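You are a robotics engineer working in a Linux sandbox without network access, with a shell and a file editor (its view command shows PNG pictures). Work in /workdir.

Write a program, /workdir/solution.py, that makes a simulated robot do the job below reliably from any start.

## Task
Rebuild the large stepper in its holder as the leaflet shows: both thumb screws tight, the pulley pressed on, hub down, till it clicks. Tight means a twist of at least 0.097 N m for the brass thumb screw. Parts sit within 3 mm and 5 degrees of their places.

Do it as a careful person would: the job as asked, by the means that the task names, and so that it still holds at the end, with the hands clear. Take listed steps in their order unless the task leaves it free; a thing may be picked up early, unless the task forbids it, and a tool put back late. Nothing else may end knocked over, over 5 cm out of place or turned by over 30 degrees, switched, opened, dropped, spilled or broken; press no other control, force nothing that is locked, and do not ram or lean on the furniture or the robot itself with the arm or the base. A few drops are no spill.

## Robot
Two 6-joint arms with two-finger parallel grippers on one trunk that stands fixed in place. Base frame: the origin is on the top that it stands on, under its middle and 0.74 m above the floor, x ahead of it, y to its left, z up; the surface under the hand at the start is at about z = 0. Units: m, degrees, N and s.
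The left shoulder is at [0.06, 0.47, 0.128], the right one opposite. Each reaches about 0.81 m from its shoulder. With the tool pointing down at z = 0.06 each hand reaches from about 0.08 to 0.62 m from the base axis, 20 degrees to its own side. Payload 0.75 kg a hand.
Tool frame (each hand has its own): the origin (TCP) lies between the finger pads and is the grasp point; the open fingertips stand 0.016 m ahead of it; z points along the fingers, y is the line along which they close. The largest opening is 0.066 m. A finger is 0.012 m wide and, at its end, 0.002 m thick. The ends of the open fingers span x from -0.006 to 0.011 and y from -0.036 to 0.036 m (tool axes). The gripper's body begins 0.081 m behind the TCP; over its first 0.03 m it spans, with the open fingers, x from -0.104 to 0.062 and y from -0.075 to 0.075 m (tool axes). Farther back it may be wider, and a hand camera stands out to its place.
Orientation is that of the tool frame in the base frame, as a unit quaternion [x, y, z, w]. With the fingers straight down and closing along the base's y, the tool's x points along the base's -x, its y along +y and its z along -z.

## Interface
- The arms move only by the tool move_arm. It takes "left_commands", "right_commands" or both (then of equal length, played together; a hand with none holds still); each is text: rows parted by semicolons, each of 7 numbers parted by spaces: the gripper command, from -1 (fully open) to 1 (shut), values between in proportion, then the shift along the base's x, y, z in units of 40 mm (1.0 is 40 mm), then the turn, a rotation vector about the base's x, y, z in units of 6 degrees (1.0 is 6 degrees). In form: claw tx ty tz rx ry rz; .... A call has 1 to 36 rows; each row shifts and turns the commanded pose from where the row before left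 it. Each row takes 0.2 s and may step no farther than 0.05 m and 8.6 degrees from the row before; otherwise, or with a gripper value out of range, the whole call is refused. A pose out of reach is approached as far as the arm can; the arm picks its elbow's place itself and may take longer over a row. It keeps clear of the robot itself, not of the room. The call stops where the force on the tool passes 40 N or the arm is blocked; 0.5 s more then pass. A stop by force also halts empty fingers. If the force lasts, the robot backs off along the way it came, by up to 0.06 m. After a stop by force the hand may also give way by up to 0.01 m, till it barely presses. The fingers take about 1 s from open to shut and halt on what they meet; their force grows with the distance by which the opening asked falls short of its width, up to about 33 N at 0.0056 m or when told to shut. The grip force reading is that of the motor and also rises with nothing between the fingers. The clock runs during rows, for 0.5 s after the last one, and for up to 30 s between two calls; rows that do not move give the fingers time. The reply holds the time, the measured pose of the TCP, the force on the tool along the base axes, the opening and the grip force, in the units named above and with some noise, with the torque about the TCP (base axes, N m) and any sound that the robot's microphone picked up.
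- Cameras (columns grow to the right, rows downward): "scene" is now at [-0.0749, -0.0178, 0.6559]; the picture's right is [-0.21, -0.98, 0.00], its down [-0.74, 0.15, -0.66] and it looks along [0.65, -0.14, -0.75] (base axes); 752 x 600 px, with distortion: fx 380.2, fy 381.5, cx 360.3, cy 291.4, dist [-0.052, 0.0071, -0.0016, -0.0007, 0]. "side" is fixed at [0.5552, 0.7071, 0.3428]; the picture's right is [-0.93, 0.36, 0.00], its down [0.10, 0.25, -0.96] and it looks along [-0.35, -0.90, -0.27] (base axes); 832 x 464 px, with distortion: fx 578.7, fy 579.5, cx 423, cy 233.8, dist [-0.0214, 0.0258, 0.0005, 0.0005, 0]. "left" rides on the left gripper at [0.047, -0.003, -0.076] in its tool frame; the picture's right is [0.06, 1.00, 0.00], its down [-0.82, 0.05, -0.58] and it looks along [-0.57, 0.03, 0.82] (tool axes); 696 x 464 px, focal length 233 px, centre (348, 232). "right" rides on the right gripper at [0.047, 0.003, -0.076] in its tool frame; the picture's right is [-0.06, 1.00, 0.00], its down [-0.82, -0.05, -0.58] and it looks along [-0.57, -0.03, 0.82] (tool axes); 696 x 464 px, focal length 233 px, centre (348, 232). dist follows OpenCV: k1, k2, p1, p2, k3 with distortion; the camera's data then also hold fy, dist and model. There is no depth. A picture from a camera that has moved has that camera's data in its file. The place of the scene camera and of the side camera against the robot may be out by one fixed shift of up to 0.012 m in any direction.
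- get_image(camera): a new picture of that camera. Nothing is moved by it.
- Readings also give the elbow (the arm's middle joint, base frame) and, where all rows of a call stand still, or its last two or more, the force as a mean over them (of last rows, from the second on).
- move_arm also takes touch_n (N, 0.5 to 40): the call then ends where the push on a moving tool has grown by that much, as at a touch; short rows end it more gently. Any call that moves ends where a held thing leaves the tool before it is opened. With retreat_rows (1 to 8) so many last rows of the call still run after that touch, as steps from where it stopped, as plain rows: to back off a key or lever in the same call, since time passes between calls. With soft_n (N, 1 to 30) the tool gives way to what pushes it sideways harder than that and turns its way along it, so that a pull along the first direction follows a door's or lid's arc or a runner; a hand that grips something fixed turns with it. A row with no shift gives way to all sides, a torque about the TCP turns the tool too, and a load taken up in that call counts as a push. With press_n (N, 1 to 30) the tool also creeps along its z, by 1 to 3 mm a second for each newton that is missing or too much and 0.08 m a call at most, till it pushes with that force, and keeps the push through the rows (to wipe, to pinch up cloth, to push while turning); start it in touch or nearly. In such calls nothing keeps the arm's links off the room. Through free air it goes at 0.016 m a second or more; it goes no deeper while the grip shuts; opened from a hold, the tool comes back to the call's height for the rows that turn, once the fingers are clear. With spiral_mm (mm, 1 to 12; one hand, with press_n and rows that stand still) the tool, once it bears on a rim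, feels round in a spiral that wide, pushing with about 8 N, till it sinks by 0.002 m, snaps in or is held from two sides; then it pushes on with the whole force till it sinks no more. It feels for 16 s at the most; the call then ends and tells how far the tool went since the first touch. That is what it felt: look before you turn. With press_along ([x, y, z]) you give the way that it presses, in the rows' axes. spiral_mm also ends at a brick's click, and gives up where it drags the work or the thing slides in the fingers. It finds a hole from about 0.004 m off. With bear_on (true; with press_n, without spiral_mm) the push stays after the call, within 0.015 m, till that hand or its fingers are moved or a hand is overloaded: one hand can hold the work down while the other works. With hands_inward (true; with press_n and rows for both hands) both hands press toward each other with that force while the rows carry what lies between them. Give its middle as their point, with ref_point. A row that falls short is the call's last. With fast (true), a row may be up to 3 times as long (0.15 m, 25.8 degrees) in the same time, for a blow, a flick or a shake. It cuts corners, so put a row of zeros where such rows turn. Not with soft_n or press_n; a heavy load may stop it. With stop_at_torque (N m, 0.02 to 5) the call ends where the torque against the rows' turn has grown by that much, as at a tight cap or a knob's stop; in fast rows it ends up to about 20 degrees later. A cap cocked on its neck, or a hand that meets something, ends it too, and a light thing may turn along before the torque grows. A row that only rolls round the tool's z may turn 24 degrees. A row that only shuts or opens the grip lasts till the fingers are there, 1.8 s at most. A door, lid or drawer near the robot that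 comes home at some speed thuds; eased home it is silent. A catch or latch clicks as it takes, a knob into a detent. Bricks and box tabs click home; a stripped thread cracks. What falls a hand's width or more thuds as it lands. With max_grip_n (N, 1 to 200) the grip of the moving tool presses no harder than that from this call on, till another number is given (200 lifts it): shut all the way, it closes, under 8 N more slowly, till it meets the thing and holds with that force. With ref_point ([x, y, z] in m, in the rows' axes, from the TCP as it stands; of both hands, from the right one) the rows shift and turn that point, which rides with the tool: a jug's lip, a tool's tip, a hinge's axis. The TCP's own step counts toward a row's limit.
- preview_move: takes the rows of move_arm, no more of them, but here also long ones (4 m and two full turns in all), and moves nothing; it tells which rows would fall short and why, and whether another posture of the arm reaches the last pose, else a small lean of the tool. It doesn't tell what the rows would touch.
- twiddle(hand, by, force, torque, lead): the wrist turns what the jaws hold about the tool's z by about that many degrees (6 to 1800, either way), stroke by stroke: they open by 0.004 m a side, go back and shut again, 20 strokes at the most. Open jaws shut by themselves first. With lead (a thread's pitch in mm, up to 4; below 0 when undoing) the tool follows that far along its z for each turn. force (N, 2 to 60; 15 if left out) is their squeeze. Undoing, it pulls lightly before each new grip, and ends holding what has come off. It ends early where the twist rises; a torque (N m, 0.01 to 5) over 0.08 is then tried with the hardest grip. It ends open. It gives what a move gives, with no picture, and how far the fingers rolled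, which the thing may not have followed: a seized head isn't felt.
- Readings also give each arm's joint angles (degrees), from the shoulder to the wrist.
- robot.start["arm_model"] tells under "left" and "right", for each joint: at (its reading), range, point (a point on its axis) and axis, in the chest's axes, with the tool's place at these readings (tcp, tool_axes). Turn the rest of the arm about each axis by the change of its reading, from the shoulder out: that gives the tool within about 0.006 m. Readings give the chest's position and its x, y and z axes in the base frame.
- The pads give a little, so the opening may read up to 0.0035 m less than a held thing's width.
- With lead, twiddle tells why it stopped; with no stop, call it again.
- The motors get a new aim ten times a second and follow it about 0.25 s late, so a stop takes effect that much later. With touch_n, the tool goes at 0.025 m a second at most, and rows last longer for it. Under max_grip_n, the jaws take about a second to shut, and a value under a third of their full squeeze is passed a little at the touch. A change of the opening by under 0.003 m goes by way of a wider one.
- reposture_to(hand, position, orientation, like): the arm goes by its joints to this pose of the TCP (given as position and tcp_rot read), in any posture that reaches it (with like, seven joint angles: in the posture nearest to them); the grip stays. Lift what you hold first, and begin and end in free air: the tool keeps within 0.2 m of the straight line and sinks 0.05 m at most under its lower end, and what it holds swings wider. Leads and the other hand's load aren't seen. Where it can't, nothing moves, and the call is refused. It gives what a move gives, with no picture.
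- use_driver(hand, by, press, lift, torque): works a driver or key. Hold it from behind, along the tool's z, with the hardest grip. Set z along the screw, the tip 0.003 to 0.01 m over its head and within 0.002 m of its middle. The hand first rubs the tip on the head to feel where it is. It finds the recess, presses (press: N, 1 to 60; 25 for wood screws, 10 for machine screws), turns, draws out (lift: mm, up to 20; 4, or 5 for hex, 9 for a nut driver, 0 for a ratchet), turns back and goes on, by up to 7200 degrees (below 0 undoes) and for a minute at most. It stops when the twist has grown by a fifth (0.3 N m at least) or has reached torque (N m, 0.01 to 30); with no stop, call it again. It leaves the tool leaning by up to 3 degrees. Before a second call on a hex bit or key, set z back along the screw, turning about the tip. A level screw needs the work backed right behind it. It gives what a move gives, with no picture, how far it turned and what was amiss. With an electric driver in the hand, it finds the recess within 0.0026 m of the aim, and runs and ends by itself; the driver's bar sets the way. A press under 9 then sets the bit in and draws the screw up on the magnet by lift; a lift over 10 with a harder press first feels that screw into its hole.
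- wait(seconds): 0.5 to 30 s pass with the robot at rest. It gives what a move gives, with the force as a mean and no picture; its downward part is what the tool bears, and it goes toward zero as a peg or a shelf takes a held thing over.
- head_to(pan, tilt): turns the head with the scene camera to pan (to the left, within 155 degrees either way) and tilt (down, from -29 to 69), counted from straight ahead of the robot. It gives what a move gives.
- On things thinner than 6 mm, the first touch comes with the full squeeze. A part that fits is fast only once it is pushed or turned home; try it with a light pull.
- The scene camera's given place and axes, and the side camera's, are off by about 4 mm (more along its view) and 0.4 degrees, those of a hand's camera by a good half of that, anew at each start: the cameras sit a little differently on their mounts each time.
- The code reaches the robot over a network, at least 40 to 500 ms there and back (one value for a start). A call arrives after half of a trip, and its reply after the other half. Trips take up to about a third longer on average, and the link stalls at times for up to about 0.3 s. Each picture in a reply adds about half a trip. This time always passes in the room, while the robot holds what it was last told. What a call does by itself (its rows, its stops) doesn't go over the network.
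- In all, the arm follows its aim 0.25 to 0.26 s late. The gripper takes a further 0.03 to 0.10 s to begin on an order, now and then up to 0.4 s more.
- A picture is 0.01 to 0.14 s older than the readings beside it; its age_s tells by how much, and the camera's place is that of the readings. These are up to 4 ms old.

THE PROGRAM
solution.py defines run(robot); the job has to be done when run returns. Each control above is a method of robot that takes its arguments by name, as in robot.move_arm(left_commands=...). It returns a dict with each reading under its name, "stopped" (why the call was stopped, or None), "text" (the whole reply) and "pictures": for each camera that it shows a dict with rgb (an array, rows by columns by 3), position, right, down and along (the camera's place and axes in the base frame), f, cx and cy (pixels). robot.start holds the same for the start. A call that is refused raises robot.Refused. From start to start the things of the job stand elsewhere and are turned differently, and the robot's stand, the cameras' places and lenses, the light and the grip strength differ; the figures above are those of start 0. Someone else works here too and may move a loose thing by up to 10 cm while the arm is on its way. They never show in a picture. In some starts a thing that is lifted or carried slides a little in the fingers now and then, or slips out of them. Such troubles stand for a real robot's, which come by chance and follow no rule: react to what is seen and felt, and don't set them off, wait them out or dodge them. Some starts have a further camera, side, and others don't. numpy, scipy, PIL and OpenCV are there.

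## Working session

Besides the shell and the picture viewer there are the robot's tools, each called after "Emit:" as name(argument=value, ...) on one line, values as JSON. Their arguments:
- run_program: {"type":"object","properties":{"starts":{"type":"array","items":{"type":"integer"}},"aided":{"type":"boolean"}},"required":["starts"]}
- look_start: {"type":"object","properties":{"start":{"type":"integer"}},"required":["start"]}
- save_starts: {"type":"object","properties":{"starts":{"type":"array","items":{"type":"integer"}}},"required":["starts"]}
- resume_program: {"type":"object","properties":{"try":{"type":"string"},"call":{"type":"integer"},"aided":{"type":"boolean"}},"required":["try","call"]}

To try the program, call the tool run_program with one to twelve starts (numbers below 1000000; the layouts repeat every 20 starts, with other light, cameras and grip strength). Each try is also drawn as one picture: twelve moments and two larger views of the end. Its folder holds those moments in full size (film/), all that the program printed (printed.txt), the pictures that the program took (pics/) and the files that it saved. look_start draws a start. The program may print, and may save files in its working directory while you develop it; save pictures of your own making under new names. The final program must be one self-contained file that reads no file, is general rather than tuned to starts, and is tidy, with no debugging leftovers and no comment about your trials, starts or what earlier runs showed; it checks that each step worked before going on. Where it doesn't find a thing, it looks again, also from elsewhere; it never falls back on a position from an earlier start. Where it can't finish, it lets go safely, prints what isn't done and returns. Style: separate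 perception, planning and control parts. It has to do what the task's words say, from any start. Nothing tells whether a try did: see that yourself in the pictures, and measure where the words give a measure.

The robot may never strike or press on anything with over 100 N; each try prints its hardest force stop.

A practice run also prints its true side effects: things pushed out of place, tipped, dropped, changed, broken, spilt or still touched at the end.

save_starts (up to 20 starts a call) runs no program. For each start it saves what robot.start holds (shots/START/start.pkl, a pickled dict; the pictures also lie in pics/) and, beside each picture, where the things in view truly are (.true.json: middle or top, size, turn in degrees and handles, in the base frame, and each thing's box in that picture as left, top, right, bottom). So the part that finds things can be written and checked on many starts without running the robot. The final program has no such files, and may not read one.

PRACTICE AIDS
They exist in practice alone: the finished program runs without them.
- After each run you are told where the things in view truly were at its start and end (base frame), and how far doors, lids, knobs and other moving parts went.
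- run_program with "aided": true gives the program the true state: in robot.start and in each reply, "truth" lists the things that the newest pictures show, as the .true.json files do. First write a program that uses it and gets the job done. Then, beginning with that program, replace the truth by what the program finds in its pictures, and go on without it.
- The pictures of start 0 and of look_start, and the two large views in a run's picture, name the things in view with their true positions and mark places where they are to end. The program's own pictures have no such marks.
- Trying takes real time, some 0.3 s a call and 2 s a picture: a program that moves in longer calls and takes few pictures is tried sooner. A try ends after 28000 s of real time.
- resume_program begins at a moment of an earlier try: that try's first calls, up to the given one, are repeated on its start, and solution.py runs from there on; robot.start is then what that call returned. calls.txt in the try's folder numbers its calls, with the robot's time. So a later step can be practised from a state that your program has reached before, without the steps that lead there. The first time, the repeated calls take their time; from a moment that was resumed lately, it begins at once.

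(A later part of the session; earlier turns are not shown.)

```bash
cd /workdir && cat src/a_geometry.py src/b_shapes.py src/c_kinematics.py
```

```text
import functools
import itertools
from collections import Counter
from dataclasses import dataclass, field

import cv2
import numpy as np
from scipy.spatial import ConvexHull, cKDTree
from scipy.spatial.transform import Rotation

# =============================================================================
# Geometry. A pose is a 4x4 matrix; a twist is (shift in m, turn in rad).
# =============================================================================
MM = 1e-3
DEG = np.pi / 180
X, Y, Z = np.eye(3)


def pose(at=(0, 0, 0), axes=None):
    T = np.eye(4)
    T[:3, 3] = at
    if axes is not None:
        T[:3, :3] = axes
    return T


def turn(vector):
    """The pose that turns about the origin by a rotation vector."""
    return pose(axes=cv2.Rodrigues(np.asarray(vector, float))[0])


def inverse(T):
    return pose(-T[:3, :3].T @ T[:3, 3], T[:3, :3].T)


def carry(T, points):
    return np.asarray(points) @ T[:3, :3].T + T[:3, 3]


def rotation_vector(R):
    return Rotation.from_matrix(R[:3, :3]).as_rotvec()


def from_twist(twist):
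    return pose(twist[:3]) @ turn(twist[3:])


def to_twist(T):
    return np.r_[T[:3, 3], rotation_vector(T)]


def cross_matrix(v):
    return np.array([[0, -v[2], v[1]], [v[2], 0, -v[0]], [-v[1], v[0], 0]])


def adjoint(T):
    """Maps a twist given in the frame T to the same twist in T's parent frame."""
    R = T[:3, :3]
    return np.block([[R, cross_matrix(T[:3, 3]) @ R], [np.zeros((3, 3)), R]])


def spread(shift_mm, turn_deg):
    """Covariance of a twist, from standard deviations (one number or three each)."""
    return np.diag(np.r_[np.ones(3) * shift_mm * MM, np.ones(3) * turn_deg * DEG] ** 2)


def unit(v):
    return np.asarray(v) / max(np.linalg.norm(v), 1e-12)


def angle_between(a, b):
    return np.arccos(np.clip(unit(a) @ unit(b), -1, 1))


def swing(a, b):
    """The shortest turn that takes direction a to direction b."""
    return turn(unit(np.cross(a, b)) * angle_between(a, b))


def yaw_of(T):
    return np.arctan2(T[1, 0] - T[0, 1], T[0, 0] + T[1, 1])


def tilt_of(T):
    return angle_between(T[:3, 2], Z)


def is_upright(T):
    return tilt_of(T) < 35 * DEG


def quarters_tipped(T):
    """0 for a thing that stands upright, 1 for one on its side, 2 for one upside down."""
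    return 0 if is_upright(T) else 1 if tilt_of(T) < 135 * DEG else 2


def wrap(angle, period=2 * np.pi):
    return (angle + period / 2) % period - period / 2


def standing(x, y, z, yaw=0.0):
    return pose((x, y, z)) @ turn(Z * yaw)


def blend(A, B, share):
    """The pose that share of the straight way from A to B."""
    spin = turn(rotation_vector(B @ inverse(A)) * share)
    return pose(A[:3, 3] + share * (B[:3, 3] - A[:3, 3]), (spin @ A)[:3, :3])


def turned_about(T, point, vector):
    """The move, in the frame T, that turns it about a point by a rotation vector (both in T's parent frame)."""
    return inverse(T) @ pose(point) @ turn(vector) @ pose(-np.asarray(point)) @ T


# =============================================================================
# Shapes of the things. Sizes are written in mm; z is a part's axis, from its foot.
# =============================================================================
def circle(radius, centre=(0, 0), count=40):
    """An outline: points, counter-clockwise, and their outward normals."""
    a = (np.arange(count) + 0.5) * 2 * np.pi / count
    normals = np.c_[np.cos(a), np.sin(a)]
    return normals * radius + centre, normals


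def rectangle(width, depth, corner=0.0, centre=(0, 0), count=14):
    points, normals = [], []
    half = np.array([width, depth]) / 2 - corner
    for side in range(4):
        normal = np.round([np.cos(side * np.pi / 2), np.sin(side * np.pi / 2)])
        along = np.array([-normal[1], normal[0]])
        for s in (np.arange(count) + 0.5) * 2 / count - 1:
            points.append((normal + along * s) * half + normal * corner)
            normals.append(normal)
        for a in np.array([15, 45, 75] if corner else []) * DEG:
            outward = normal * np.cos(a) + along * np.sin(a)
            points.append((normal + along) * half + outward * corner)
            normals.append(outward)
    return np.array(points) + centre, np.array(normals)


@dataclass
class Edges:
    """Points on the edges that a camera should see, in a shape's frame."""
    points: np.ndarray
    tangents: np.ndarray
    outward: np.ndarray     # for the rim of a dark hole the way out of it, else zero
    weights: np.ndarray
    curve: np.ndarray       # which edge each point belongs to

    def __getitem__(self, keep):
        return Edges(*(values[keep] for values in vars(self).values()))


class Shape:
    """A rigid thing made of convex bodies, with the edges that show in pictures."""

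    def __init__(self):
        self.curves, self.walls, self.blocks, self.skin = [], [], [], []

    def line(self, start, end, count=12, weight=1.0):
        start, end = np.array(start) * MM, np.array(end) * MM
        points = start + np.outer((np.arange(count) + 0.5) / count, end - start)
        self.curves.append((points, np.tile(unit(end - start), (count, 1)), 0 * points, np.full(count, weight)))

    def rim(self, outline, z, weight=1.0, dark=False):
        points, normals = outline
        zero = np.zeros(len(points))
        self.curves.append((np.c_[points, zero + z] * MM, np.c_[-normals[:, 1], normals[:, 0], zero],
                            np.c_[normals, zero] * dark, zero + weight))

    def solid(self, corners, faces=None):
        """A convex body that hides what is behind it."""
        corners = np.array(corners) * MM
        faces = ConvexHull(corners).equations[:, :3] if faces is None else faces
        faces = np.unique(np.round(faces, 3), axis=0)
        self.blocks.append(np.c_[faces, (corners @ faces.T).max(axis=0)])
        self.skin.append(corners)

    def block(self, outline, low, high):
        points, normals = outline
        self.solid(np.vstack([np.c_[points, np.full(len(points), z)] for z in (low, high)]),
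                   np.vstack([np.c_[normals, np.zeros(len(normals))], Z, -Z]))

    def prism(self, outline, low, high, top=1.0, foot=1.0, wall=1.0):
        """A block with its upper rim, lower rim and sides as edges of the given weights."""
        self.block(outline, low, high)
        for z, weight in ((high, top), (low, foot)):
            if weight:
                self.rim(outline, z, weight)
        if wall:
            count = int(np.clip((high - low) / 2, 3, 16))
            heights = low + (high - low) * (np.arange(count) + 0.5) / count
            self.walls.append((outline[0] * MM, outline[1], heights * MM, wall))

    def edges(self, eye):
        """All edges as seen from the point eye, the outlines of round sides included."""
        curves = list(self.curves)
        for points, normals, heights, weight in self.walls:
            facing = ((eye[:2] - points) * normals).sum(axis=1)
            following = np.roll(facing, -1)
            for side in (facing > 0) & (following <= 0), (facing <= 0) & (following > 0):
                i = int(np.argmax(side))
                share = facing[i] / (facing[i] - following[i]) if side[i] else 0.0
                foot = points[i] + share * (points[(i + 1) % len(points)] - points[i])
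                line = np.c_[np.tile(foot, (len(heights), 1)), heights]
                curves.append((line, np.tile(Z, (len(heights), 1)), 0 * line, np.full(len(heights), weight * side[i])))
        numbers = np.repeat(np.arange(len(curves)), [len(c[0]) for c in curves])
        return Edges(*(np.concatenate(column) for column in zip(*curves)), numbers)

    def hides(self, points, eye, margin):
        """Which points lie behind the shape, grown by margin, as seen from eye."""
        hidden = np.zeros(len(points), bool)
        for planes in self.blocks:
            near = planes[:, :3] @ eye - planes[:, 3] - margin
            far = points @ planes[:, :3].T - planes[:, 3] - margin
            crossing = near / np.where(np.abs(near - far) < 1e-12, 1e-12, near - far)
            enter = np.where(near > 0, np.where(far < 0, crossing, 2.0), 0.0).max(axis=1)
            leave = np.where((near <= 0) & (far > 0), crossing, 1.0).min(axis=1)
            hidden |= enter < leave
        return hidden


MOTOR_WIDTH = 56.4
SCREW_HOLES = ((21.65, 21.65), (-21.65, -21.65))
ROTOR_LENGTH = 56.5     # over both bearings
FINGERTIP = 16.7    # ahead of the TCP
FULL_OPENING = 66 * MM
BOARD_HEIGHT = 9 * MM


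def holder_shape():
    shape = Shape()
    plate, top, outer, inner, chamfer, gap = 11.6, 16.2, 36.1, 29.3, 30.3, 11.1
    shape.prism(rectangle(130, 110, 4.6, count=22), 0, plate - 0.2, foot=0.5, wall=0)
    wall, middle, stub = outer - inner, (outer + inner) / 2, (outer + gap) / 2
    for width, depth, centre in ((wall, 2 * outer, (middle, 0)), (wall, 2 * outer, (-middle, 0)),
                                 (2 * outer, wall, (0, middle)), (outer - gap, wall, (stub, -middle)),
                                 (outer - gap, wall, (-stub, -middle))):
        shape.block(rectangle(width, depth, centre=centre, count=2), plate, top)
    for half, z, weight in ((outer, top, 1), (outer, plate, 1), (inner, plate, 1), (chamfer, top, 0.5)):
        corners = [(gap, -half), (half, -half), (half, half), (-half, half), (-half, -half), (-gap, -half)]
        for a, b, count in zip(corners, corners[1:], (6, 18, 18, 18, 6)):
            shape.line((*a, z), (*b, z), count, weight)
    for x, z in itertools.product((gap, -gap), (plate, top)):
        shape.line((x, -inner, z), (x, -outer, z), 2, 0.5)
    return shape


def housing_shape(low, high):
    """The square body that both caps and the stator have, with its two screw holes."""
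    shape = Shape()
    shape.prism(rectangle(MOTOR_WIDTH, MOTOR_WIDTH, 5), low, high, foot=0.6)
    for hole, z in itertools.product(SCREW_HOLES, (low, high)):
        shape.rim(circle(2.85, hole, 16), z, 2, dark=True)
    return shape


def rear_cap_shape():
    shape = housing_shape(0, 16)
    for radius, z, weight in ((24.7, 17.6, 0.5), (21, 18.6, 0.5), (13.3, 16, 1)):
        shape.rim(circle(radius), z, weight)
    shape.prism(rectangle(18.2, 7, centre=(0, -MOTOR_WIDTH / 2 - 3.5), count=5), 3.6, 9.5, top=2, foot=0.5, wall=0)
    return shape


def stator_shape():
    shape = housing_shape(0.3, 40)
    for z in 0.3, 40:
        shape.rim(circle(25), z)
    return shape


def front_cap_shape():
    shape = housing_shape(2.5, 18.4)
    shape.prism(circle(19), 18.4, 20.15, top=0.7, foot=0, wall=0)
    shape.rim(circle(5.65, count=20), 20.15, dark=True)
    for radius, z, weight in ((24.7, 0.9, 0.5), (21, 0, 0.5), (13.3, 2.5, 1)):
        shape.rim(circle(radius), z, weight)
    return shape


def rotor_shape():
    shape = Shape()
    for radius, low, high in ((12.8, 0, 8), (16, 13.9, 44.3), (12.8, 48.7, 56.5), (5.15, 56.5, 67.7), (3.15, 67.7, 85)):
        shape.prism(circle(radius, count=32 if radius > 6 else 20), low, high)
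    for radius in 11, 6.8:
        shape.rim(circle(radius, count=24), ROTOR_LENGTH)
    return shape


def pulley_shape():
    shape = Shape()
    shape.prism(circle(11), 0, 9)
    shape.prism(circle(9.6), 9, 18, top=0, foot=0, wall=0.3)
    shape.prism(circle(11), 18, 19, foot=0, wall=0)
    for z in 0, 19:
        shape.rim(circle(3.4, count=20), z, dark=True)
    return shape


def screw_shape(in_sleeve=False):
    shape = Shape()
    if in_sleeve:
        shape.prism(circle(6.9, count=16), 0, 34, foot=0.5)
    shape.prism(circle(2.48, count=12), 34 * in_sleeve, 62, top=0, foot=2 * (not in_sleeve))
    shape.prism(circle(5.05, count=16), 62, 67, top=0)
    shape.prism(circle(7.43, count=24), 67, 79, top=0)
    shape.rim(circle(7.25, count=24), 79)
    return shape


def sleeve_shape():
    shape = Shape()
    shape.prism(circle(6.9, count=16), 0, 34)
    return shape


def finger_section(opening, side, back):
    """The corners (mm, tool frame) of a finger's cross-section, that far back from its tip."""
    across = opening / MM / 2 + np.array([0.101 * back - 0.12, 0.473 * back + 1.38])
    return np.array([(x, side * y, FINGERTIP - back) for x in (-1.77 - 0.362 * back, 8.15 + 0.19 * back) for y in across])


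def fingers_shape(opening):
    shape = Shape()
    for side in (1, -1):
        far_inner, far_outer, near_inner, near_outer = np.moveaxis(
            [finger_section(opening, side, back) for back in (0, 3, 30, 55, 75)], 1, 0)
        shape.line(far_inner[0], near_inner[0] - X, 8, 2)
        shape.line(far_inner[1], far_inner[3], 30)
        shape.line(near_outer[1], near_outer[2], 24)
        shape.solid(np.vstack([finger_section(opening, side, back) for back in (0, 62)]))
        root = finger_section(opening, side, 75)
        shape.solid([(x, y, z) for x in (-30, 33) for y in root[:2, 1] for z in (-47, -80)])
    return shape


@dataclass(frozen=True, eq=False)
class Kind:
    """What is known of a sort of part beforehand. Lengths in mm."""
    name: str
    shape: Shape
    height: float
    symmetry: int           # how many times it looks the same in one turn; 0 for a round part
    waist: float            # the height of its bulk's middle
    girth: float            # and its width there
    seat: float = 0.0       # how high its foot lies in the finished motor, over the holder's foot
    gates: tuple = ()       # the heights over its seat at which it has to enter something
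    play: float = 0.0       # how far off the middle of its seat it may sit
    width: float = 0.0      # across which the fingers take it from above
    grip: tuple = ()        # the lowest and highest point of the side that they take then
    mass: float = 0.0       # kg, roughly

    def middle(self, T):
        return carry(T, Z * self.waist * MM)

    @property
    def end_for_end(self):
        """The turn that leaves its bulk where it is, with the other end up."""
        return pose(Z * 2 * self.waist * MM) @ turn(X * np.pi)

    def alike(self, A, B):
        """Whether two poses are about the same. Which end of a round part is which isn't told by its outline."""
        off = inverse(A) @ B
        if not self.symmetry:
            return abs(off[2, 2]) > np.cos(30 * DEG)
        return tilt_of(off) < 30 * DEG and abs(wrap(yaw_of(off), 2 * np.pi / self.symmetry)) < 30 * DEG

    def rest(self, tipped=0.0):
        """Its pose on a level floor with its middle over the origin, when tipped about its y by a multiple of 90 degrees."""
        height = abs(np.sin(tipped)) * self.girth / 2 + np.cos(tipped) * (self.waist - self.height * (np.cos(tipped) < 0))
        if self is SCREW:
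            tipped *= 0.953     # its point lies on the floor too
        return pose(Z * height * MM) @ turn(Y * tipped) @ pose(-Z * self.waist * MM)

    def on_table(self, point, yaw, tipped=0.0):
        """A resting pose with its middle over a point, between the table's height and a board's."""
        return standing(*point[:2], (self is not HOLDER) * BOARD_HEIGHT / 2, yaw) @ self.rest(tipped)

    def resting_doubt(self, T, across_mm, yaw_deg):
        """How far it may be from T, when it rests about so somewhere on the table."""
        lean = 0.05 if self is HOLDER else 7 if self.symmetry or tilt_of(T) > 45 * DEG else 2
        level = adjoint(pose(Z * self.waist * MM, T[:3, :3].T))
        return level @ spread((across_mm, across_mm, 0.05 if self is HOLDER else 4.5), (lean, lean, yaw_deg)) @ level.T


HOLDER = Kind("holder", holder_shape(), 17, 1, 15, 72)
REAR_CAP = Kind("rear end cap", rear_cap_shape(), 18.5, 1, 8, MOTOR_WIDTH,
                seat=12, gates=(4.8,), play=0.7, width=MOTOR_WIDTH, grip=(7.5, 16), mass=0.09)
STATOR = Kind("stator", stator_shape(), 40, 2, 20.15, MOTOR_WIDTH,
              seat=28, gates=(2.5,), play=0.2, width=MOTOR_WIDTH, grip=(24, 40), mass=0.48)
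ROTOR = Kind("rotor", rotor_shape(), 85, 0, 28.65, 32,
             seat=21, gates=(47, 30.6, 7), play=0.2, width=10.2, grip=(59.5, 67.5), mass=0.18)
FRONT_CAP = Kind("front end cap", front_cap_shape(), 20, 2, 10.45, MOTOR_WIDTH,
                 seat=65.5, gates=(40.5, 12, 2.5), play=0.2, width=MOTOR_WIDTH, grip=(8, 18), mass=0.09)
SCREW = Kind("thumb screw", screw_shape(), 79, 0, 73, 14.8,
             seat=22, gates=(62, 46, 6), play=0.3, width=14.8, grip=(69, 79), mass=0.03)
PULLEY = Kind("pulley", pulley_shape(), 19, 0, 9.5, 22,
              seat=87.5, gates=(18.5,), play=0.1, width=22, grip=(4, 19), mass=0.02)
SLEEVED_SCREW, SLEEVE = screw_shape(in_sleeve=True), sleeve_shape()


# =============================================================================
# Kinematics. Joints: base, shoulder, elbow, forearm roll, wrist pitch, wrist roll.
# =============================================================================
class Linkage:
    """One arm's links, taken from the robot's own model. Both arms count their turns alike."""

    def __init__(self, model, chest):
        points = np.array(model["point"])
        self.shoulder = points[1] + chest
        upper, fore = points[3] - points[1], points[5] - points[3]
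        self.upper, self.fore = np.linalg.norm(upper), np.linalg.norm(fore)
        self.hand = np.linalg.norm(np.array(model["tcp"]) - points[5])
        outward = unit(fore * [1, 1, 0])
        self.crank = np.arctan2(upper @ outward, upper[2]) - model["at"][1] * DEG
        self.limits = np.array(model["range"])[[0, 1, 3, 4, 5, 6]] * DEG

    def frames(self, q):
        """The tool's pose, each joint's axis and a point on each."""
        base = turn(Z * q[0])[:3, :3]
        lean = q[1] + self.crank
        elbow = self.shoulder + base @ np.array([np.sin(lean), 0, np.cos(lean)]) * self.upper
        fore = base @ (turn(Y * (q[1] + q[2])) @ turn(Z * q[3]))[:3, :3]
        wrist = elbow + fore[:, 2] * self.fore
        tool = fore @ (turn(Y * q[4]) @ turn(Z * q[5]))[:3, :3]
        axes = np.array([Z, base[:, 1], base[:, 1], fore[:, 2], fore[:, 1], tool[:, 2]])
        points = np.array([self.shoulder, self.shoulder, elbow, wrist, wrist, wrist])
        return pose(wrist + tool[:, 2] * self.hand, tool), axes, points

    def forward(self, q):
        return self.frames(q)[0]

    def jacobian(self, q):
        """The tool's twist, in its own frame, for a turn of each joint."""
        T, axes, points = self.frames(q)
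        return np.hstack([np.cross(axes, T[:3, 3] - points) @ T[:3, :3], axes @ T[:3, :3]]).T

    def solve(self, T):
        """Joint angles for a pose with the elbow up and the wrist bent down. Out of reach: the arm stretched."""
        x, y, z = T[:3, 3] - T[:3, 2] * self.hand - self.shoulder
        heading, out = np.arctan2(y, x), np.hypot(x, y)
        cosine = (out ** 2 + z ** 2 - self.upper ** 2 - self.fore ** 2) / (2 * self.upper * self.fore)
        bend = np.arccos(np.clip(cosine, -1, 1))
        lean = np.arctan2(out, z) - np.arctan2(self.fore * np.sin(bend), self.upper + self.fore * np.cos(bend))
        W = (turn(Z * heading) @ turn(Y * (lean + bend)))[:3, :3].T @ T[:3, :3]
        return np.array([heading, lean - self.crank, bend + self.crank, np.arctan2(W[1, 2], W[0, 2]),
                         np.arccos(np.clip(W[2, 2], -1, 1)), np.arctan2(W[2, 1], -W[2, 0])])
```

```bash
cd /workdir && cat src/j_job.py
```

```text
# =============================================================================
# The job, part 1: getting about, finding the parts and handling them
# =============================================================================
class Bench:
    """The robot at its table, with all that it believes about the things there."""

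    def __init__(self, robot):
        self.robot, self.belief = robot, Belief()
        self.hands = [Hand(self.belief, name, robot.start) for name in ("left", "right")]
        self.arms = {hand: Arm(robot, hand) for hand in self.hands}
        self.things = [Thing(self.belief, kind)
                       for kind in (HOLDER, REAR_CAP, STATOR, ROTOR, FRONT_CAP, SCREW, SCREW, PULLEY)]
        self.holder, self.rear, self.stator, self.rotor, self.front, *self.screws, self.pulley = self.things
        self.eyes = Eyes(robot, self.belief, self.things)
        self.survey = Survey(robot, self.belief, self.things)
        self.parked, self.calibrated, self.sleeves = set(), set(), []
        self.motor_checked = False
        self.in_work = None     # the part last reached for
        for hand in self.hands:
            self.eyes.calibrate_mount(View(robot.start["pictures"][hand.name]), hand)

    # ---- where the parts belong ----
    def built(self):
        """The holder and what sits in it, from the top down."""
        return [thing for thing in self.things[::-1] if thing.seated] + [self.holder]

    def guide(self, thing):
        return {REAR_CAP: self.holder, STATOR: self.rear, ROTOR: self.stator, FRONT_CAP: self.stator,
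                SCREW: self.front, PULLEY: self.rotor}[thing.kind]

    def seat(self, thing, guide=None):
        guide = guide or self.guide(thing)
        while guide is not self.holder and not guide.seated:
            guide = self.guide(guide)
        across = SCREW_HOLES[self.screws.index(thing)] if thing.kind is SCREW else (0, 0)
        return guide.T @ pose(np.r_[across, thing.kind.seat - guide.kind.seat] * MM)

    def height(self, thing):
        """How far a part stands above its seat, in mm."""
        return (inverse(self.seat(thing)) @ thing.T)[2, 3] / MM

    def over_motor(self, thing):
        """Whether any of a part is over the holder's frame."""
        return np.abs(carry(inverse(self.holder.T) @ thing.T, np.vstack(thing.shape.skin))[:, :2]).max(axis=1).min() < 45 * MM

    def in_bore(self, thing):
        """Whether the stator is round a rotor's body or a screw's shank."""
        return (thing.kind in (ROTOR, SCREW) and self.stator.seated and self.height(thing) < thing.kind.gates[1] - 5
                and np.linalg.norm((thing.T - self.seat(thing))[:2, 3]) < 5 * MM)

    def shake(self):
        """Allows that a touch has moved what is built."""
        for thing in self.built():
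            thing.loosen(*{HOLDER: (0.15, 0.1), REAR_CAP: (1, 0.2), FRONT_CAP: (1, 1)}.get(thing.kind, (0, 0.3)))

    # ---- getting about ----
    def held_by(self, hand):
        return [thing for thing in self.things if thing.parent is hand]

    def obstacles(self, but=None):
        bodies = [(carry(thing.T, corners), 0.0 if thing.identified else 4 * MM)
                  for thing in self.things if thing.found and thing is not but and not thing.held for corners in thing.shape.skin]
        fixed = [carry(T, SLEEVE.skin[0]) for T in self.sleeves] + self.survey.clutter + [TRUNK]
        return Obstacles(bodies + [(corners, 0.0) for corners in fixed], self.survey.leaflet)

    def planner(self, thing):
        return Planner(self.hands, thing.kind, self.seat(thing), self.obstacles(but=thing), self.survey.places)

    def travel(self, hand, goal):
        self.parked.discard(hand)
        self.arms[hand].travel(goal, [carry(inverse(hand.T) @ thing.T, np.vstack(thing.shape.skin)) for thing in self.held_by(hand)])

    def park(self, but=None):
        for hand in self.hands:
            if hand is not but and hand not in self.parked:
                side = np.sign(hand.linkage.shoulder[1])
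                self.travel(hand, pose((0.33, 0.30 * side, 0.25)) @ tool_pose(-side * 30 * DEG, 0))
                self.parked.add(hand)

    def call_on(self, hand):
        """Clears the other hand away. A hand's first looks, and the first after a trouble, are at the motor."""
        self.park(but=hand)
        if hand not in self.calibrated or not self.motor_checked:
            self.check_motor(hand)
        return self.arms[hand]

    def nearest_hand(self, point):
        return min(self.hands, key=lambda hand: np.linalg.norm(point - hand.linkage.shoulder))

    # ---- looking ----
    def view(self, hand, point, distance, swings=range(-90, 91, 30), oblique=False):
        """Takes a hand's camera to where it sees a point. Gives whether it could."""
        goal, cost = plan_viewpoint(hand, point, distance + 0.08 * len(self.held_by(hand)), self.obstacles(), swings, oblique)
        if cost == np.inf:
            return False
        if not self.held_by(hand):
            self.arms[hand].claw = claw_for(FULL_OPENING)
        self.travel(hand, goal)
        return True

    def watch(self, hand, things):
        """A look that has to show the first of the things. Gives those that it shows."""
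        seen = self.eyes.look(hand, things)
        if things[0] not in seen:
            raise Trouble(f"the {things[0].kind.name} isn't where it should be")
        return seen

    def find(self, thing):
        """Looks over the table from the head, and then with each hand from several places, till the thing shows."""
        self.park()
        for pan in 0, 20, -20:
            if not thing.found:
                self.survey.from_head(pan)
        for x, y in itertools.product((0.27, 0.48), (0.05, -0.05, 0.25, -0.25)) if self.survey.leaflet else ():
            point = np.array([x, y, 0.0])
            hand = self.nearest_hand(point)
            if not thing.found:
                self.park(but=hand)
                if self.view(hand, point, 0.2):
                    self.survey.from_hand(self.eyes.picture(hand), hand)
        if not thing.found:
            self.survey.refuted.clear()
            thing.strayed = True
            raise Trouble(f"the {thing.kind.name} isn't to be seen")

    def inspect(self, hand, thing):
        """Makes sure from close by of a thing that was seen from afar."""
        point = thing.middle
        point[2] = max(carry(thing.T, Z * 0.7 * thing.kind.height * MM)[2], BOARD_HEIGHT + 0.7 * thing.kind.height * MM)
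        for swings, oblique, margin in (((-30, 0, 30), thing.kind is PULLEY, 0.02), ((30, 60, 90), True, 0.015),
                                        ((-30, -60, -90), True, 0.01), (range(-90, 91, 30), False, 0.0)):
            if self.view(hand, point, 0.075, swings, oblique) and self.eyes.identify(hand, thing, margin):
                return self.eyes.assume_level(thing)
        self.survey.refute(thing)
        raise Trouble(f"the {thing.kind.name} isn't where it was seen")

    def check_motor(self, hand):
        """Looks at what is built from several sides, which also shows the arm's errors."""
        built, seen = self.built(), set()
        middle = carry(self.holder.T, Z * MM * max(thing.kind.seat + thing.kind.height for thing in built) / 2)
        for swings, distance in ((-60, -45, -30), 0.15), ((30, 45, 60), 0.12), ((-15, 0, 15), 0.10):
            if self.view(hand, middle, distance, swings):
                seen.update(self.eyes.look(hand, built[::-1]))
            missing = [] if self.held_by(hand) else [
                thing for k, thing in enumerate(built[:-1])
                if thing not in seen and (thing.kind is SCREW or not seen.intersection(built[:k]))]
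            if hand in self.calibrated and self.holder in seen and not missing:
                break
        if self.holder not in seen:
            self.holder.lose()
            raise Trouble("the holder isn't where it was seen")
        self.holder.identified = self.motor_checked = True
        self.calibrated.add(hand)
        for thing in missing:
            self.doubt(thing)
        if missing:
            raise Trouble(f"the {missing[0].kind.name} has left its place")

    def doubt(self, thing):
        """A part is no longer known to be where it was. Over the motor it is looked for there first."""
        if not self.over_motor(thing):
            return thing.lose()
        in_bore, seat = self.in_bore(thing), self.seat(thing)
        if not (thing.held or in_bore):
            return thing.set_loose(thing.T, spread((4, 4, 8), 6))
        stops = [gate for gate in thing.kind.gates if 8 < gate < self.height(thing) + 3] + [0]
        thing.set_loose(seat @ pose(Z * stops[0] * MM) @ turn(Z * yaw_of(inverse(seat) @ thing.T)),
                        spread((1, 1, 5), 1) if in_bore else spread((4, 4, 8), 6))
        thing.guises = [(thing.shape, pose(Z * (stop - stops[0]) * MM)) for stop in stops[1:]]

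    # ---- taking and leaving ----
    def align(self, hand, work, goal, watched, across, along, enough=lambda: False):
        """Brings the frame work() to goal(), looks and corrects till it is within so many mm."""
        for _ in range(3):
            if enough():
                return
            self.arms[hand].bring(work(), goal())
            self.watch(hand, watched)
            error = to_twist(inverse(goal()) @ work())
            if np.linalg.norm(error[:2]) + abs(error[5]) * 15 * MM < across * MM and abs(error[2]) < along * MM:
                return

    def align_grip(self, hand, thing, grip, above, watched, across, along):
        touch = pose(grip.touch, thing.T[:3, :3].T)
        self.align(hand, lambda: hand.T @ inverse(grip.T) @ touch, lambda: raised(thing.T @ touch, above),
                   [thing, *watched], across, along)

    def reach_for(self, hand, thing, grip, opening, watched=()):
        """Comes down on a thing from above till it lies between the open fingers."""
        above = overhang(thing.shape, thing.T, thing.T @ grip.T) + 5 * MM
        self.arms[hand].claw = claw_for(opening)
        self.travel(hand, raised(thing.T @ grip.T, above + 0.015))
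        self.watch(hand, [thing, *watched])
        self.align_grip(hand, thing, grip, above, watched, 2.2, 4)
        self.align_grip(hand, thing, grip, 0.0, watched, 1.6, 1.5)

    def pick(self, thing, plan):
        hand, arm, kind = plan.hand, self.call_on(plan.hand), thing.kind
        self.in_work = thing
        self.reach_for(hand, thing, plan.grip, plan.grip.approach_opening)
        arm.set_opening(0)
        if abs(hand.opening - plan.grip.width + MM) > 4 * MM:
            raise Trouble(f"the fingers missed the {kind.name}")
        if thing.shape is SLEEVED_SCREW:
            self.sleeves.append(thing.T)
            thing.shape = kind.shape
        rest, touch = thing.T, carry(inverse(hand.T) @ thing.T, plan.grip.touch)
        thing.attach(hand, spread(1.2, 1.5))
        arm.slack.load, arm.heard = kind.mass, ""
        arm.move(raised(hand.T, (45 if kind is SCREW else 25) * MM), 0.008)
        thing.loosen(1, 2)
        self.check_hold(hand, thing)
        if kind is not SCREW and carry(hand.T, touch)[2] - carry(thing.T, plan.grip.touch)[2] > 5 * MM:
            self.set_down(hand, thing, rest)
            raise Trouble(f"the {kind.name} has slid in the fingers")

    def check_hold(self, hand, thing, others=()):
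        if hand.opening < 3 * MM:
            raise Trouble(f"the {thing.kind.name} has left the fingers")
        thing.guided = self.in_bore(thing)
        thing.loosen(0.2, 0.3)
        return self.watch(hand, [thing, *others])

    def let_go(self, hand, thing):
        """Opens the fingers and draws them clear of a thing."""
        arm = self.arms[hand]
        arm.slack.load = 0.0
        arm.relax()
        arm.set_opening(release_opening(hand.opening + MM))
        arm.move(raised(hand.T, overhang(thing.shape, thing.T, hand.T) + 0.02), 0.008)

    def set_down(self, hand, thing, goal):
        self.arms[hand].bring(thing.T, raised(goal, -4 * MM), 0.003, free=False)
        thing.attach(None, spread(2, 3))
        self.let_go(hand, thing)
        self.watch(hand, [thing])
        self.eyes.assume_level(thing)

    def put_down(self, hand, thing):
        """Leaves a held part where it can be taken again: on the table, or a screw in its sleeve."""
        putting = self.planner(thing).putting(hand, inverse(thing.T) @ hand.T, hand.opening)
        if putting:
            goal, rim = putting[1], 0.0
        elif thing.kind is SCREW and self.sleeves:
            sleeve = self.sleeves.pop()
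            goal, rim = standing(*sleeve[:3, 3], yaw_of(thing.T)), 34 * MM
        else:
            raise Trouble(f"there is no place to put the {thing.kind.name}")
        self.travel(hand, raised(goal, rim + 0.025) @ inverse(thing.T) @ hand.T)
        self.check_hold(hand, thing)
        self.align(hand, lambda: thing.T, lambda: raised(goal, rim + 0.008), [thing], 1.0 if rim else 3, 3)
        self.set_down(hand, thing, goal)
        thing.identified, thing.guises = False, []

    def abandon(self, hand, thing):
        """Lowers a held part, as it hangs, onto a free place and lets go."""
        corners, obstacles = carry(thing.T, np.vstack(thing.shape.skin)), self.obstacles()
        foot = np.r_[thing.middle[:2], corners[:, 2].min()]
        goal = min((pose(point - foot) @ hand.T for point, _ in self.survey.places if obstacles.clearance(point[None], 0.06) > 0.05),
                   key=lambda T: pose_cost(hand, T, 0.03, obstacles, hand.opening), default=pose(-Z * foot[2]) @ hand.T)
        self.travel(hand, raised(goal, 0.02))
        self.arms[hand].move(goal, 0.003, free=False)
        thing.lose()
        self.let_go(hand, thing)

    def make_sure_of(self, thing):
        if not thing.found:
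            self.find(thing)
        if not thing.identified:
            plan = self.planner(thing).transfer(thing.T)
            hand = plan.hand if plan else self.nearest_hand(thing.middle)
            self.call_on(hand)
            self.inspect(hand, thing)

    def shift(self, thing):
        """Moves a part to a better place on the table, and stands it up if that can be done."""
        if not thing.held:
            self.make_sure_of(thing)
            plan = self.planner(thing).relay(thing.T)
            if plan is None:
                raise Trouble(f"no hand can take the {thing.kind.name}")
            self.pick(thing, plan)
        self.put_down(thing.parent, thing)

    def recover(self):
        """Draws the hands back, with what they still hold, and looks over the table anew."""
        for hand, arm in self.arms.items():
            for thing in self.held_by(hand):
                arm.send([], still=6)
                thing.loosen(2, 3)
                if hand.opening < 3 * MM:
                    self.doubt(thing)
                    self.in_work = None
            if not self.held_by(hand):
                arm.slack.load = 0.0
                if arm.claw > 0.99:
                    arm.set_opening(release_opening(hand.opening + 0.005))
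            if hand not in self.parked:
                arm.move(raised(hand.T, 0.04), 0.006)
        if self.in_work and self.in_work.found and not self.in_work.parent:
            self.doubt(self.in_work)
        self.in_work, self.motor_checked = None, False
        self.park()
        self.survey.from_head(0)


# =============================================================================
# The job, part 2: building the motor
# =============================================================================
class Job(Bench):
    TRIES = 10                  # at each step
    PECKS = 8                   # at each gate
    PITCH = 0.8                 # mm, of a thumb screw
    RUN_DOWN = 2240 * DEG       # takes a screw that rests on its thread just down to the cap
    STROKE = 320 * DEG
    TIGHT = 0.097               # N m
    RESISTING = 0.06            # a twist that no free screw shows
    PROOFS = 10                 # so many of the noisy readings have to show a twist

    def __init__(self, robot):
        super().__init__(robot)
        self.turns_left, self.twists, self.free_twists = {}, {}, {hand: [] for hand in self.hands}
        self.clicked = False
        self.setbacks = Counter()

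    # ---- setting a part in ----
    def sits(self, thing):
        """Whether a part is down on its seat, and turned so that the screws can pass."""
        kind, off = thing.kind, inverse(self.seat(thing)) @ thing.T
        askew = abs(wrap(yaw_of(off), 2 * np.pi / kind.symmetry)) if kind.symmetry else 0.0
        return (abs(self.height(thing)) < (8 if kind is SCREW else np.clip(kind.gates[-1] / 2, 1.6, 3))
                and np.linalg.norm(off[:2, 3]) < 3 * MM and tilt_of(off) < 5 * DEG
                and askew < (1.8 if kind is STATOR else 4) * DEG and (self.clicked or kind is not PULLEY))

    def settle(self, thing, down=True):
        """Takes in that a part is in its place: level, within its play and, if it is down, at its height."""
        guide, seat, kind = self.guide(thing), self.seat(thing), thing.kind
        lean, depth = 0.3 if kind in (ROTOR, SCREW) else 0.1, 0.1 if down and kind is not SCREW else 20
        thing.attach(guide, spread(0.3, 0.3) if down else spread((1, 1, 1.5), 1))
        yaw = yaw_of(inverse(seat) @ thing.T)
        thing.relabel(turn(-Z * (np.round(yaw / np.pi) * np.pi if kind.symmetry else yaw)))
        sitting = inverse(guide.T) @ seat @ turn(Z * yaw_of(inverse(seat) @ thing.T))
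        self.belief.update(self.belief.get(thing), sitting, np.linalg.inv(spread((kind.play, kind.play, depth), (lean, lean, 1e3))))

    def lower(self, hand, thing, goal):
        """Lowers a held part towards a goal where it may meet something, and looks how far it got."""
        self.arms[hand].bring(thing.T, goal, 0.003, free=False)
        self.shake()
        self.check_hold(hand, thing, self.built())

    def pass_gate(self, hand, thing, gate, over):
        """Pecks at an opening till a held part has entered it; over(height, aside) gives poses on its axis."""
        inside = lambda: self.height(thing) < max(gate - 2.5, 1.3)
        lead = np.zeros(2)
        for peck in range(self.PECKS):
            search = 0.2 * peck * (peck > 1) * np.array([np.cos(2.4 * peck), np.sin(2.4 * peck)])
            aside = lead + search
            if peck or gate == thing.kind.gates[0]:
                self.align(hand, lambda: thing.T, lambda: over(gate + 5, aside), [thing, *self.built()], 1.3, 3.5, inside)
            elif self.height(thing) > gate + 9:
                self.lower(hand, thing, over(gate + 4))
            if not inside():
                self.lower(hand, thing, over(gate - 6, aside))
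            if not inside() and self.height(thing) < gate - 1.5 and tilt_of(inverse(self.seat(thing)) @ thing.T) < 1.5 * DEG:
                self.lower(hand, thing, over(gate - 9, aside))
            if inside():
                return
            off = inverse(self.seat(thing)) @ thing.T
            towards_free_side = np.clip(off[:2, 2] / (5 * DEG), -0.6, 0.6)
            lead = np.clip(lead + 0.35 * (search - off[:2, 3] / MM) + towards_free_side, -2, 2)
        raise Trouble(f"the {thing.kind.name} doesn't go in")

    def thread(self, screw):
        """Takes in that a screw passes through its hole in the front cap."""
        point = self.front.estimate().inverse() @ screw.estimate() @ pose(Z * (SCREW.gates[0] - 3 - self.height(screw)) * MM)
        miss = np.r_[np.array(SCREW_HOLES[self.screws.index(screw)]) * MM - point.T[:2, 3], 0]
        if np.linalg.norm(miss) > 6 * MM:
            raise Trouble("the thumb screw isn't in its hole")
        self.belief.update(point, pose(miss) @ point.T, np.diag([1, 1, 0, 0, 0, 0]) / (0.4 * MM) ** 2)

    def pass_stator(self, hand, screw, yaw):
        """Steers the loose front cap, by the screw that is in it, till the stator's hole takes the screw."""
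        gate, lead = SCREW.gates[1], np.zeros(3)
        over = lambda height: pose(lead) @ self.seat(screw, self.stator) @ pose(Z * height * MM) @ turn(Z * yaw)
        self.thread(screw)
        self.lower(hand, screw, over(gate + 5))
        for _ in range(2 * self.PECKS):
            self.thread(screw)
            if self.height(screw) < gate - 2.5:
                return
            around = self.stator.T[:3, :3] @ unit([1, -1, 0])
            askew = around * (around @ (self.seat(screw, self.stator) - self.seat(screw))[:3, 3])
            if np.linalg.norm(askew) < 0.6 * MM and self.height(screw) > gate + 1.5:
                lead = 0.5 * lead
                self.lower(hand, screw, over(gate - 8))
            else:
                lead = askew + unit(askew) * min(np.linalg.norm(askew), 0.7 * MM)
                self.lower(hand, screw, over(gate + 4))
        raise Trouble("the thumb screw doesn't go into the stator")

    def press_home(self, hand, pulley, over):
        """Presses harder and harder till the click is heard."""
        for depth in 5, 9, 13, 17, 22:
            if "snap" not in self.arms[hand].heard:
                self.lower(hand, pulley, over(-depth))
        self.clicked = "snap" in self.arms[hand].heard

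    def set_in(self, hand, thing, yaw):
        kind = thing.kind
        over = lambda height, aside=(0, 0): self.seat(thing) @ pose(np.r_[aside, height] * MM) @ turn(Z * yaw)
        self.travel(hand, over(kind.gates[0] + ARRIVAL) @ inverse(thing.T) @ hand.T)
        if len(self.check_hold(hand, thing, self.built())) < 2:
            raise Trouble("the holder isn't where it was")
        for gate in kind.gates[:1 if kind is SCREW else None]:
            self.pass_gate(hand, thing, gate, over)
        if kind is SCREW:
            self.pass_stator(hand, thing, yaw)
            for height in 20, 1:
                self.lower(hand, thing, over(height))
                self.thread(thing)
        elif kind is PULLEY:
            self.press_home(hand, thing, over)
        elif self.height(thing) > 1:
            self.lower(hand, thing, over(-5))

    def install(self, thing):
        """Takes a part one move nearer to its seat: onto it, or else to where it can be taken well."""
        if not thing.held:
            self.make_sure_of(thing)
            if self.sits(thing):
                return self.settle(thing)
            plan = self.planner(thing).transfer(thing.T)
            if plan is None:
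                self.setbacks[self.install, thing] += 0.5
                return self.shift(thing)
            self.pick(thing, plan)
        hand = thing.parent
        cost, yaw = self.planner(thing).setting(hand, inverse(thing.T) @ hand.T, hand.opening)
        if cost == np.inf or (thing.tries >= 2 and thing.kind is not SCREW):
            self.setbacks[self.install, thing] += 0.5
            return self.put_down(hand, thing)
        thing.tries += 1
        self.call_on(hand)
        self.in_work = thing
        self.set_in(hand, thing, yaw)
        thing.attach(None, spread(0.7, 1.0))
        if thing.kind in (ROTOR, SCREW):
            self.settle(thing, down=False)
        self.let_go(hand, thing)
        self.shake()
        self.watch(hand, [thing] + [other for other in self.built() if other is not thing])
        if not self.sits(thing):
            thing.attach(None, 0.0)
            raise Trouble(f"the {thing.kind.name} isn't down on its seat")
        self.settle(thing)
        self.turns_left[thing] = self.RUN_DOWN
        self.twists.pop(thing, None)

    # ---- tightening ----
    def grip_head(self, hand, screw, stance, roll, squeeze):
        """Takes hold of a screw's head with the wrist rolled to that angle. The wrist rolls there above the shaft."""
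        arm = self.arms[hand]
        roll -= hand.angles_for(screw.T @ twist_grip(*stance, 0.0).T)[5]
        grip = twist_grip(*stance, roll)
        back = hand.angles_for(screw.T @ grip.T)[5] - hand.angles[5]
        if np.linalg.norm((hand.T - screw.T @ grip.T)[:3, 3]) > 0.015:
            self.reach_for(hand, screw, grip, TWIST_OPENING, [self.front])
        else:
            if abs(back) > 5 * DEG:
                arm.move(raised(hand.T, 0.022), 0.008, still=0)
                arm.roll(back)
                self.align_grip(hand, screw, grip, 0.014, [self.front], 2.6, 6)
            self.align_grip(hand, screw, grip, 0.0, [self.front], 1.6, 2)
        arm.set_opening(0, squeeze)
        if abs(hand.opening - grip.width + MM) > 3 * MM:
            raise Trouble("the fingers missed the thumb screw")

    def leave_head(self, hand, screw):
        self.arms[hand].set_opening(TWIST_OPENING)
        self.belief.loosen(screw, spread((0, 0, 0.7), 0))
        self.shake()

    def run_down(self, hand, screw, stance):
        """Spins a screw in with long strokes. The grip is light, so that it slips once the head is down."""
        arm = self.arms[hand]
        while self.turns_left[screw] > 30 * DEG:
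            stroke = min(self.STROKE, self.turns_left[screw])
            self.grip_head(hand, screw, stance, -self.STROKE / 2, 10)
            self.turns_left[screw] -= stroke
            arm.roll(stroke - 2 * arm.FEEL)
            self.free_twists[hand] += [arm.feel(), arm.feel()]
            self.leave_head(hand, screw)

    def firm_turn(self, hand, screw, stance):
        """One hard grip, turned in short steps. Gives the screw's twist over each three steps in a row."""
        self.grip_head(hand, screw, stance, hand.angles[5] if hand.angles[5] < 50 * DEG else -self.STROKE / 2, 200)
        gripped, torques = hand.T[:3, 3], []
        while len(torques) < 3 or (len(torques) < 16 and np.linalg.norm(hand.T[:3, 3] - gripped) < 2.5 * MM):
            torques.append(self.arms[hand].feel())
        self.leave_head(hand, screw)
        return np.convolve(torques, np.ones(3) / 3, "valid") - np.median(self.free_twists[hand] or [0.1])

    def tighten(self, screw):
        """Runs a screw down, then turns it with hard grips till it has put up the twist asked for time and again."""
        plan = plan_twist(self.hands, screw, self.obstacles(but=screw))
        if plan is None:
            raise Trouble("no hand can turn the thumb screw")
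        _, hand, *stance = plan
        arm, felt = self.call_on(hand), [0.0] * self.PROOFS
        self.turns_left.setdefault(screw, 0.0)
        self.run_down(hand, screw, stance)
        for grips_left in range(10)[::-1]:
            felt = sorted([*felt, *self.firm_turn(hand, screw, stance)])[-self.PROOFS:]
            if felt[0] >= (self.TIGHT if grips_left else self.RESISTING):
                self.twists[screw] = np.mean(felt)
                return arm.move(raised(hand.T, 0.03), 0.008)
            if felt[-1] < self.RESISTING and self.height(screw) > 1.3:
                self.turns_left[screw] = (self.height(screw) - 0.7) / self.PITCH * 2 * np.pi
                break
        raise Trouble("the thumb screw doesn't get tight")

    # ---- the order of things ----
    def finish(self, holder):
        self.park(but=self.nearest_hand(holder.middle))
        self.check_motor(self.nearest_hand(holder.middle))

    def steps_left(self):
        """The leaflet's steps that aren't done, each as a method and its part."""
        return ([(self.install, thing) for thing in self.things[1:-1] if not thing.seated]
                + [(self.tighten, screw) for screw in self.screws if screw not in self.twists or not screw.seated]
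                + [(self.install, self.pulley)] * (not self.pulley.seated))

    def next_step(self):
        if not self.holder.found:
            return self.find, self.holder
        steps = self.steps_left()
        if not steps:
            return None if self.motor_checked else (self.finish, self.holder)
        in_the_way = [thing for thing in self.things[1:] if thing is not steps[0][1]
                      and thing.found and not thing.seated and (thing.held or self.over_motor(thing))]
        return (self.shift, in_the_way[0]) if in_the_way else steps[0]

    def attempt(self, method, *arguments):
        try:
            method(*arguments)
        except Exception as trouble:    # a Trouble, a refused call or a fit that fell apart
            print("Trouble:", trouble)
            return False
        return True

    def run(self):
        fine = True
        while (step := self.next_step()) and self.setbacks[step] < self.TRIES:
            left = len(self.steps_left())
            fine = self.attempt(*step) if fine else self.attempt(self.recover)
            self.setbacks[step] += 0.1 if fine else 1
            self.motor_checked &= not left or bool(self.steps_left())
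        self.wind_up()

    def wind_up(self):
        """Leaves nothing in the hands, draws them clear and tells what isn't done."""
        for hand in self.hands:
            for thing in self.held_by(hand):
                for way in self.put_down, self.abandon:
                    if thing.held:
                        self.attempt(way, hand, thing)
                if thing.held:
                    thing.lose()
            if self.arms[hand].claw > 0.99:
                self.attempt(self.arms[hand].set_opening, release_opening(hand.opening + 0.005))
        self.attempt(self.park)
        for method, thing in self.steps_left():
            print(f"Not done: {method.__name__} the {thing.kind.name}.")
        for twist in self.twists.values():
            if twist < self.TIGHT:
                print(f"A thumb screw is down, but its twist read only {twist:.3f} N m.")


def run(robot):
    Job(robot).run()
```

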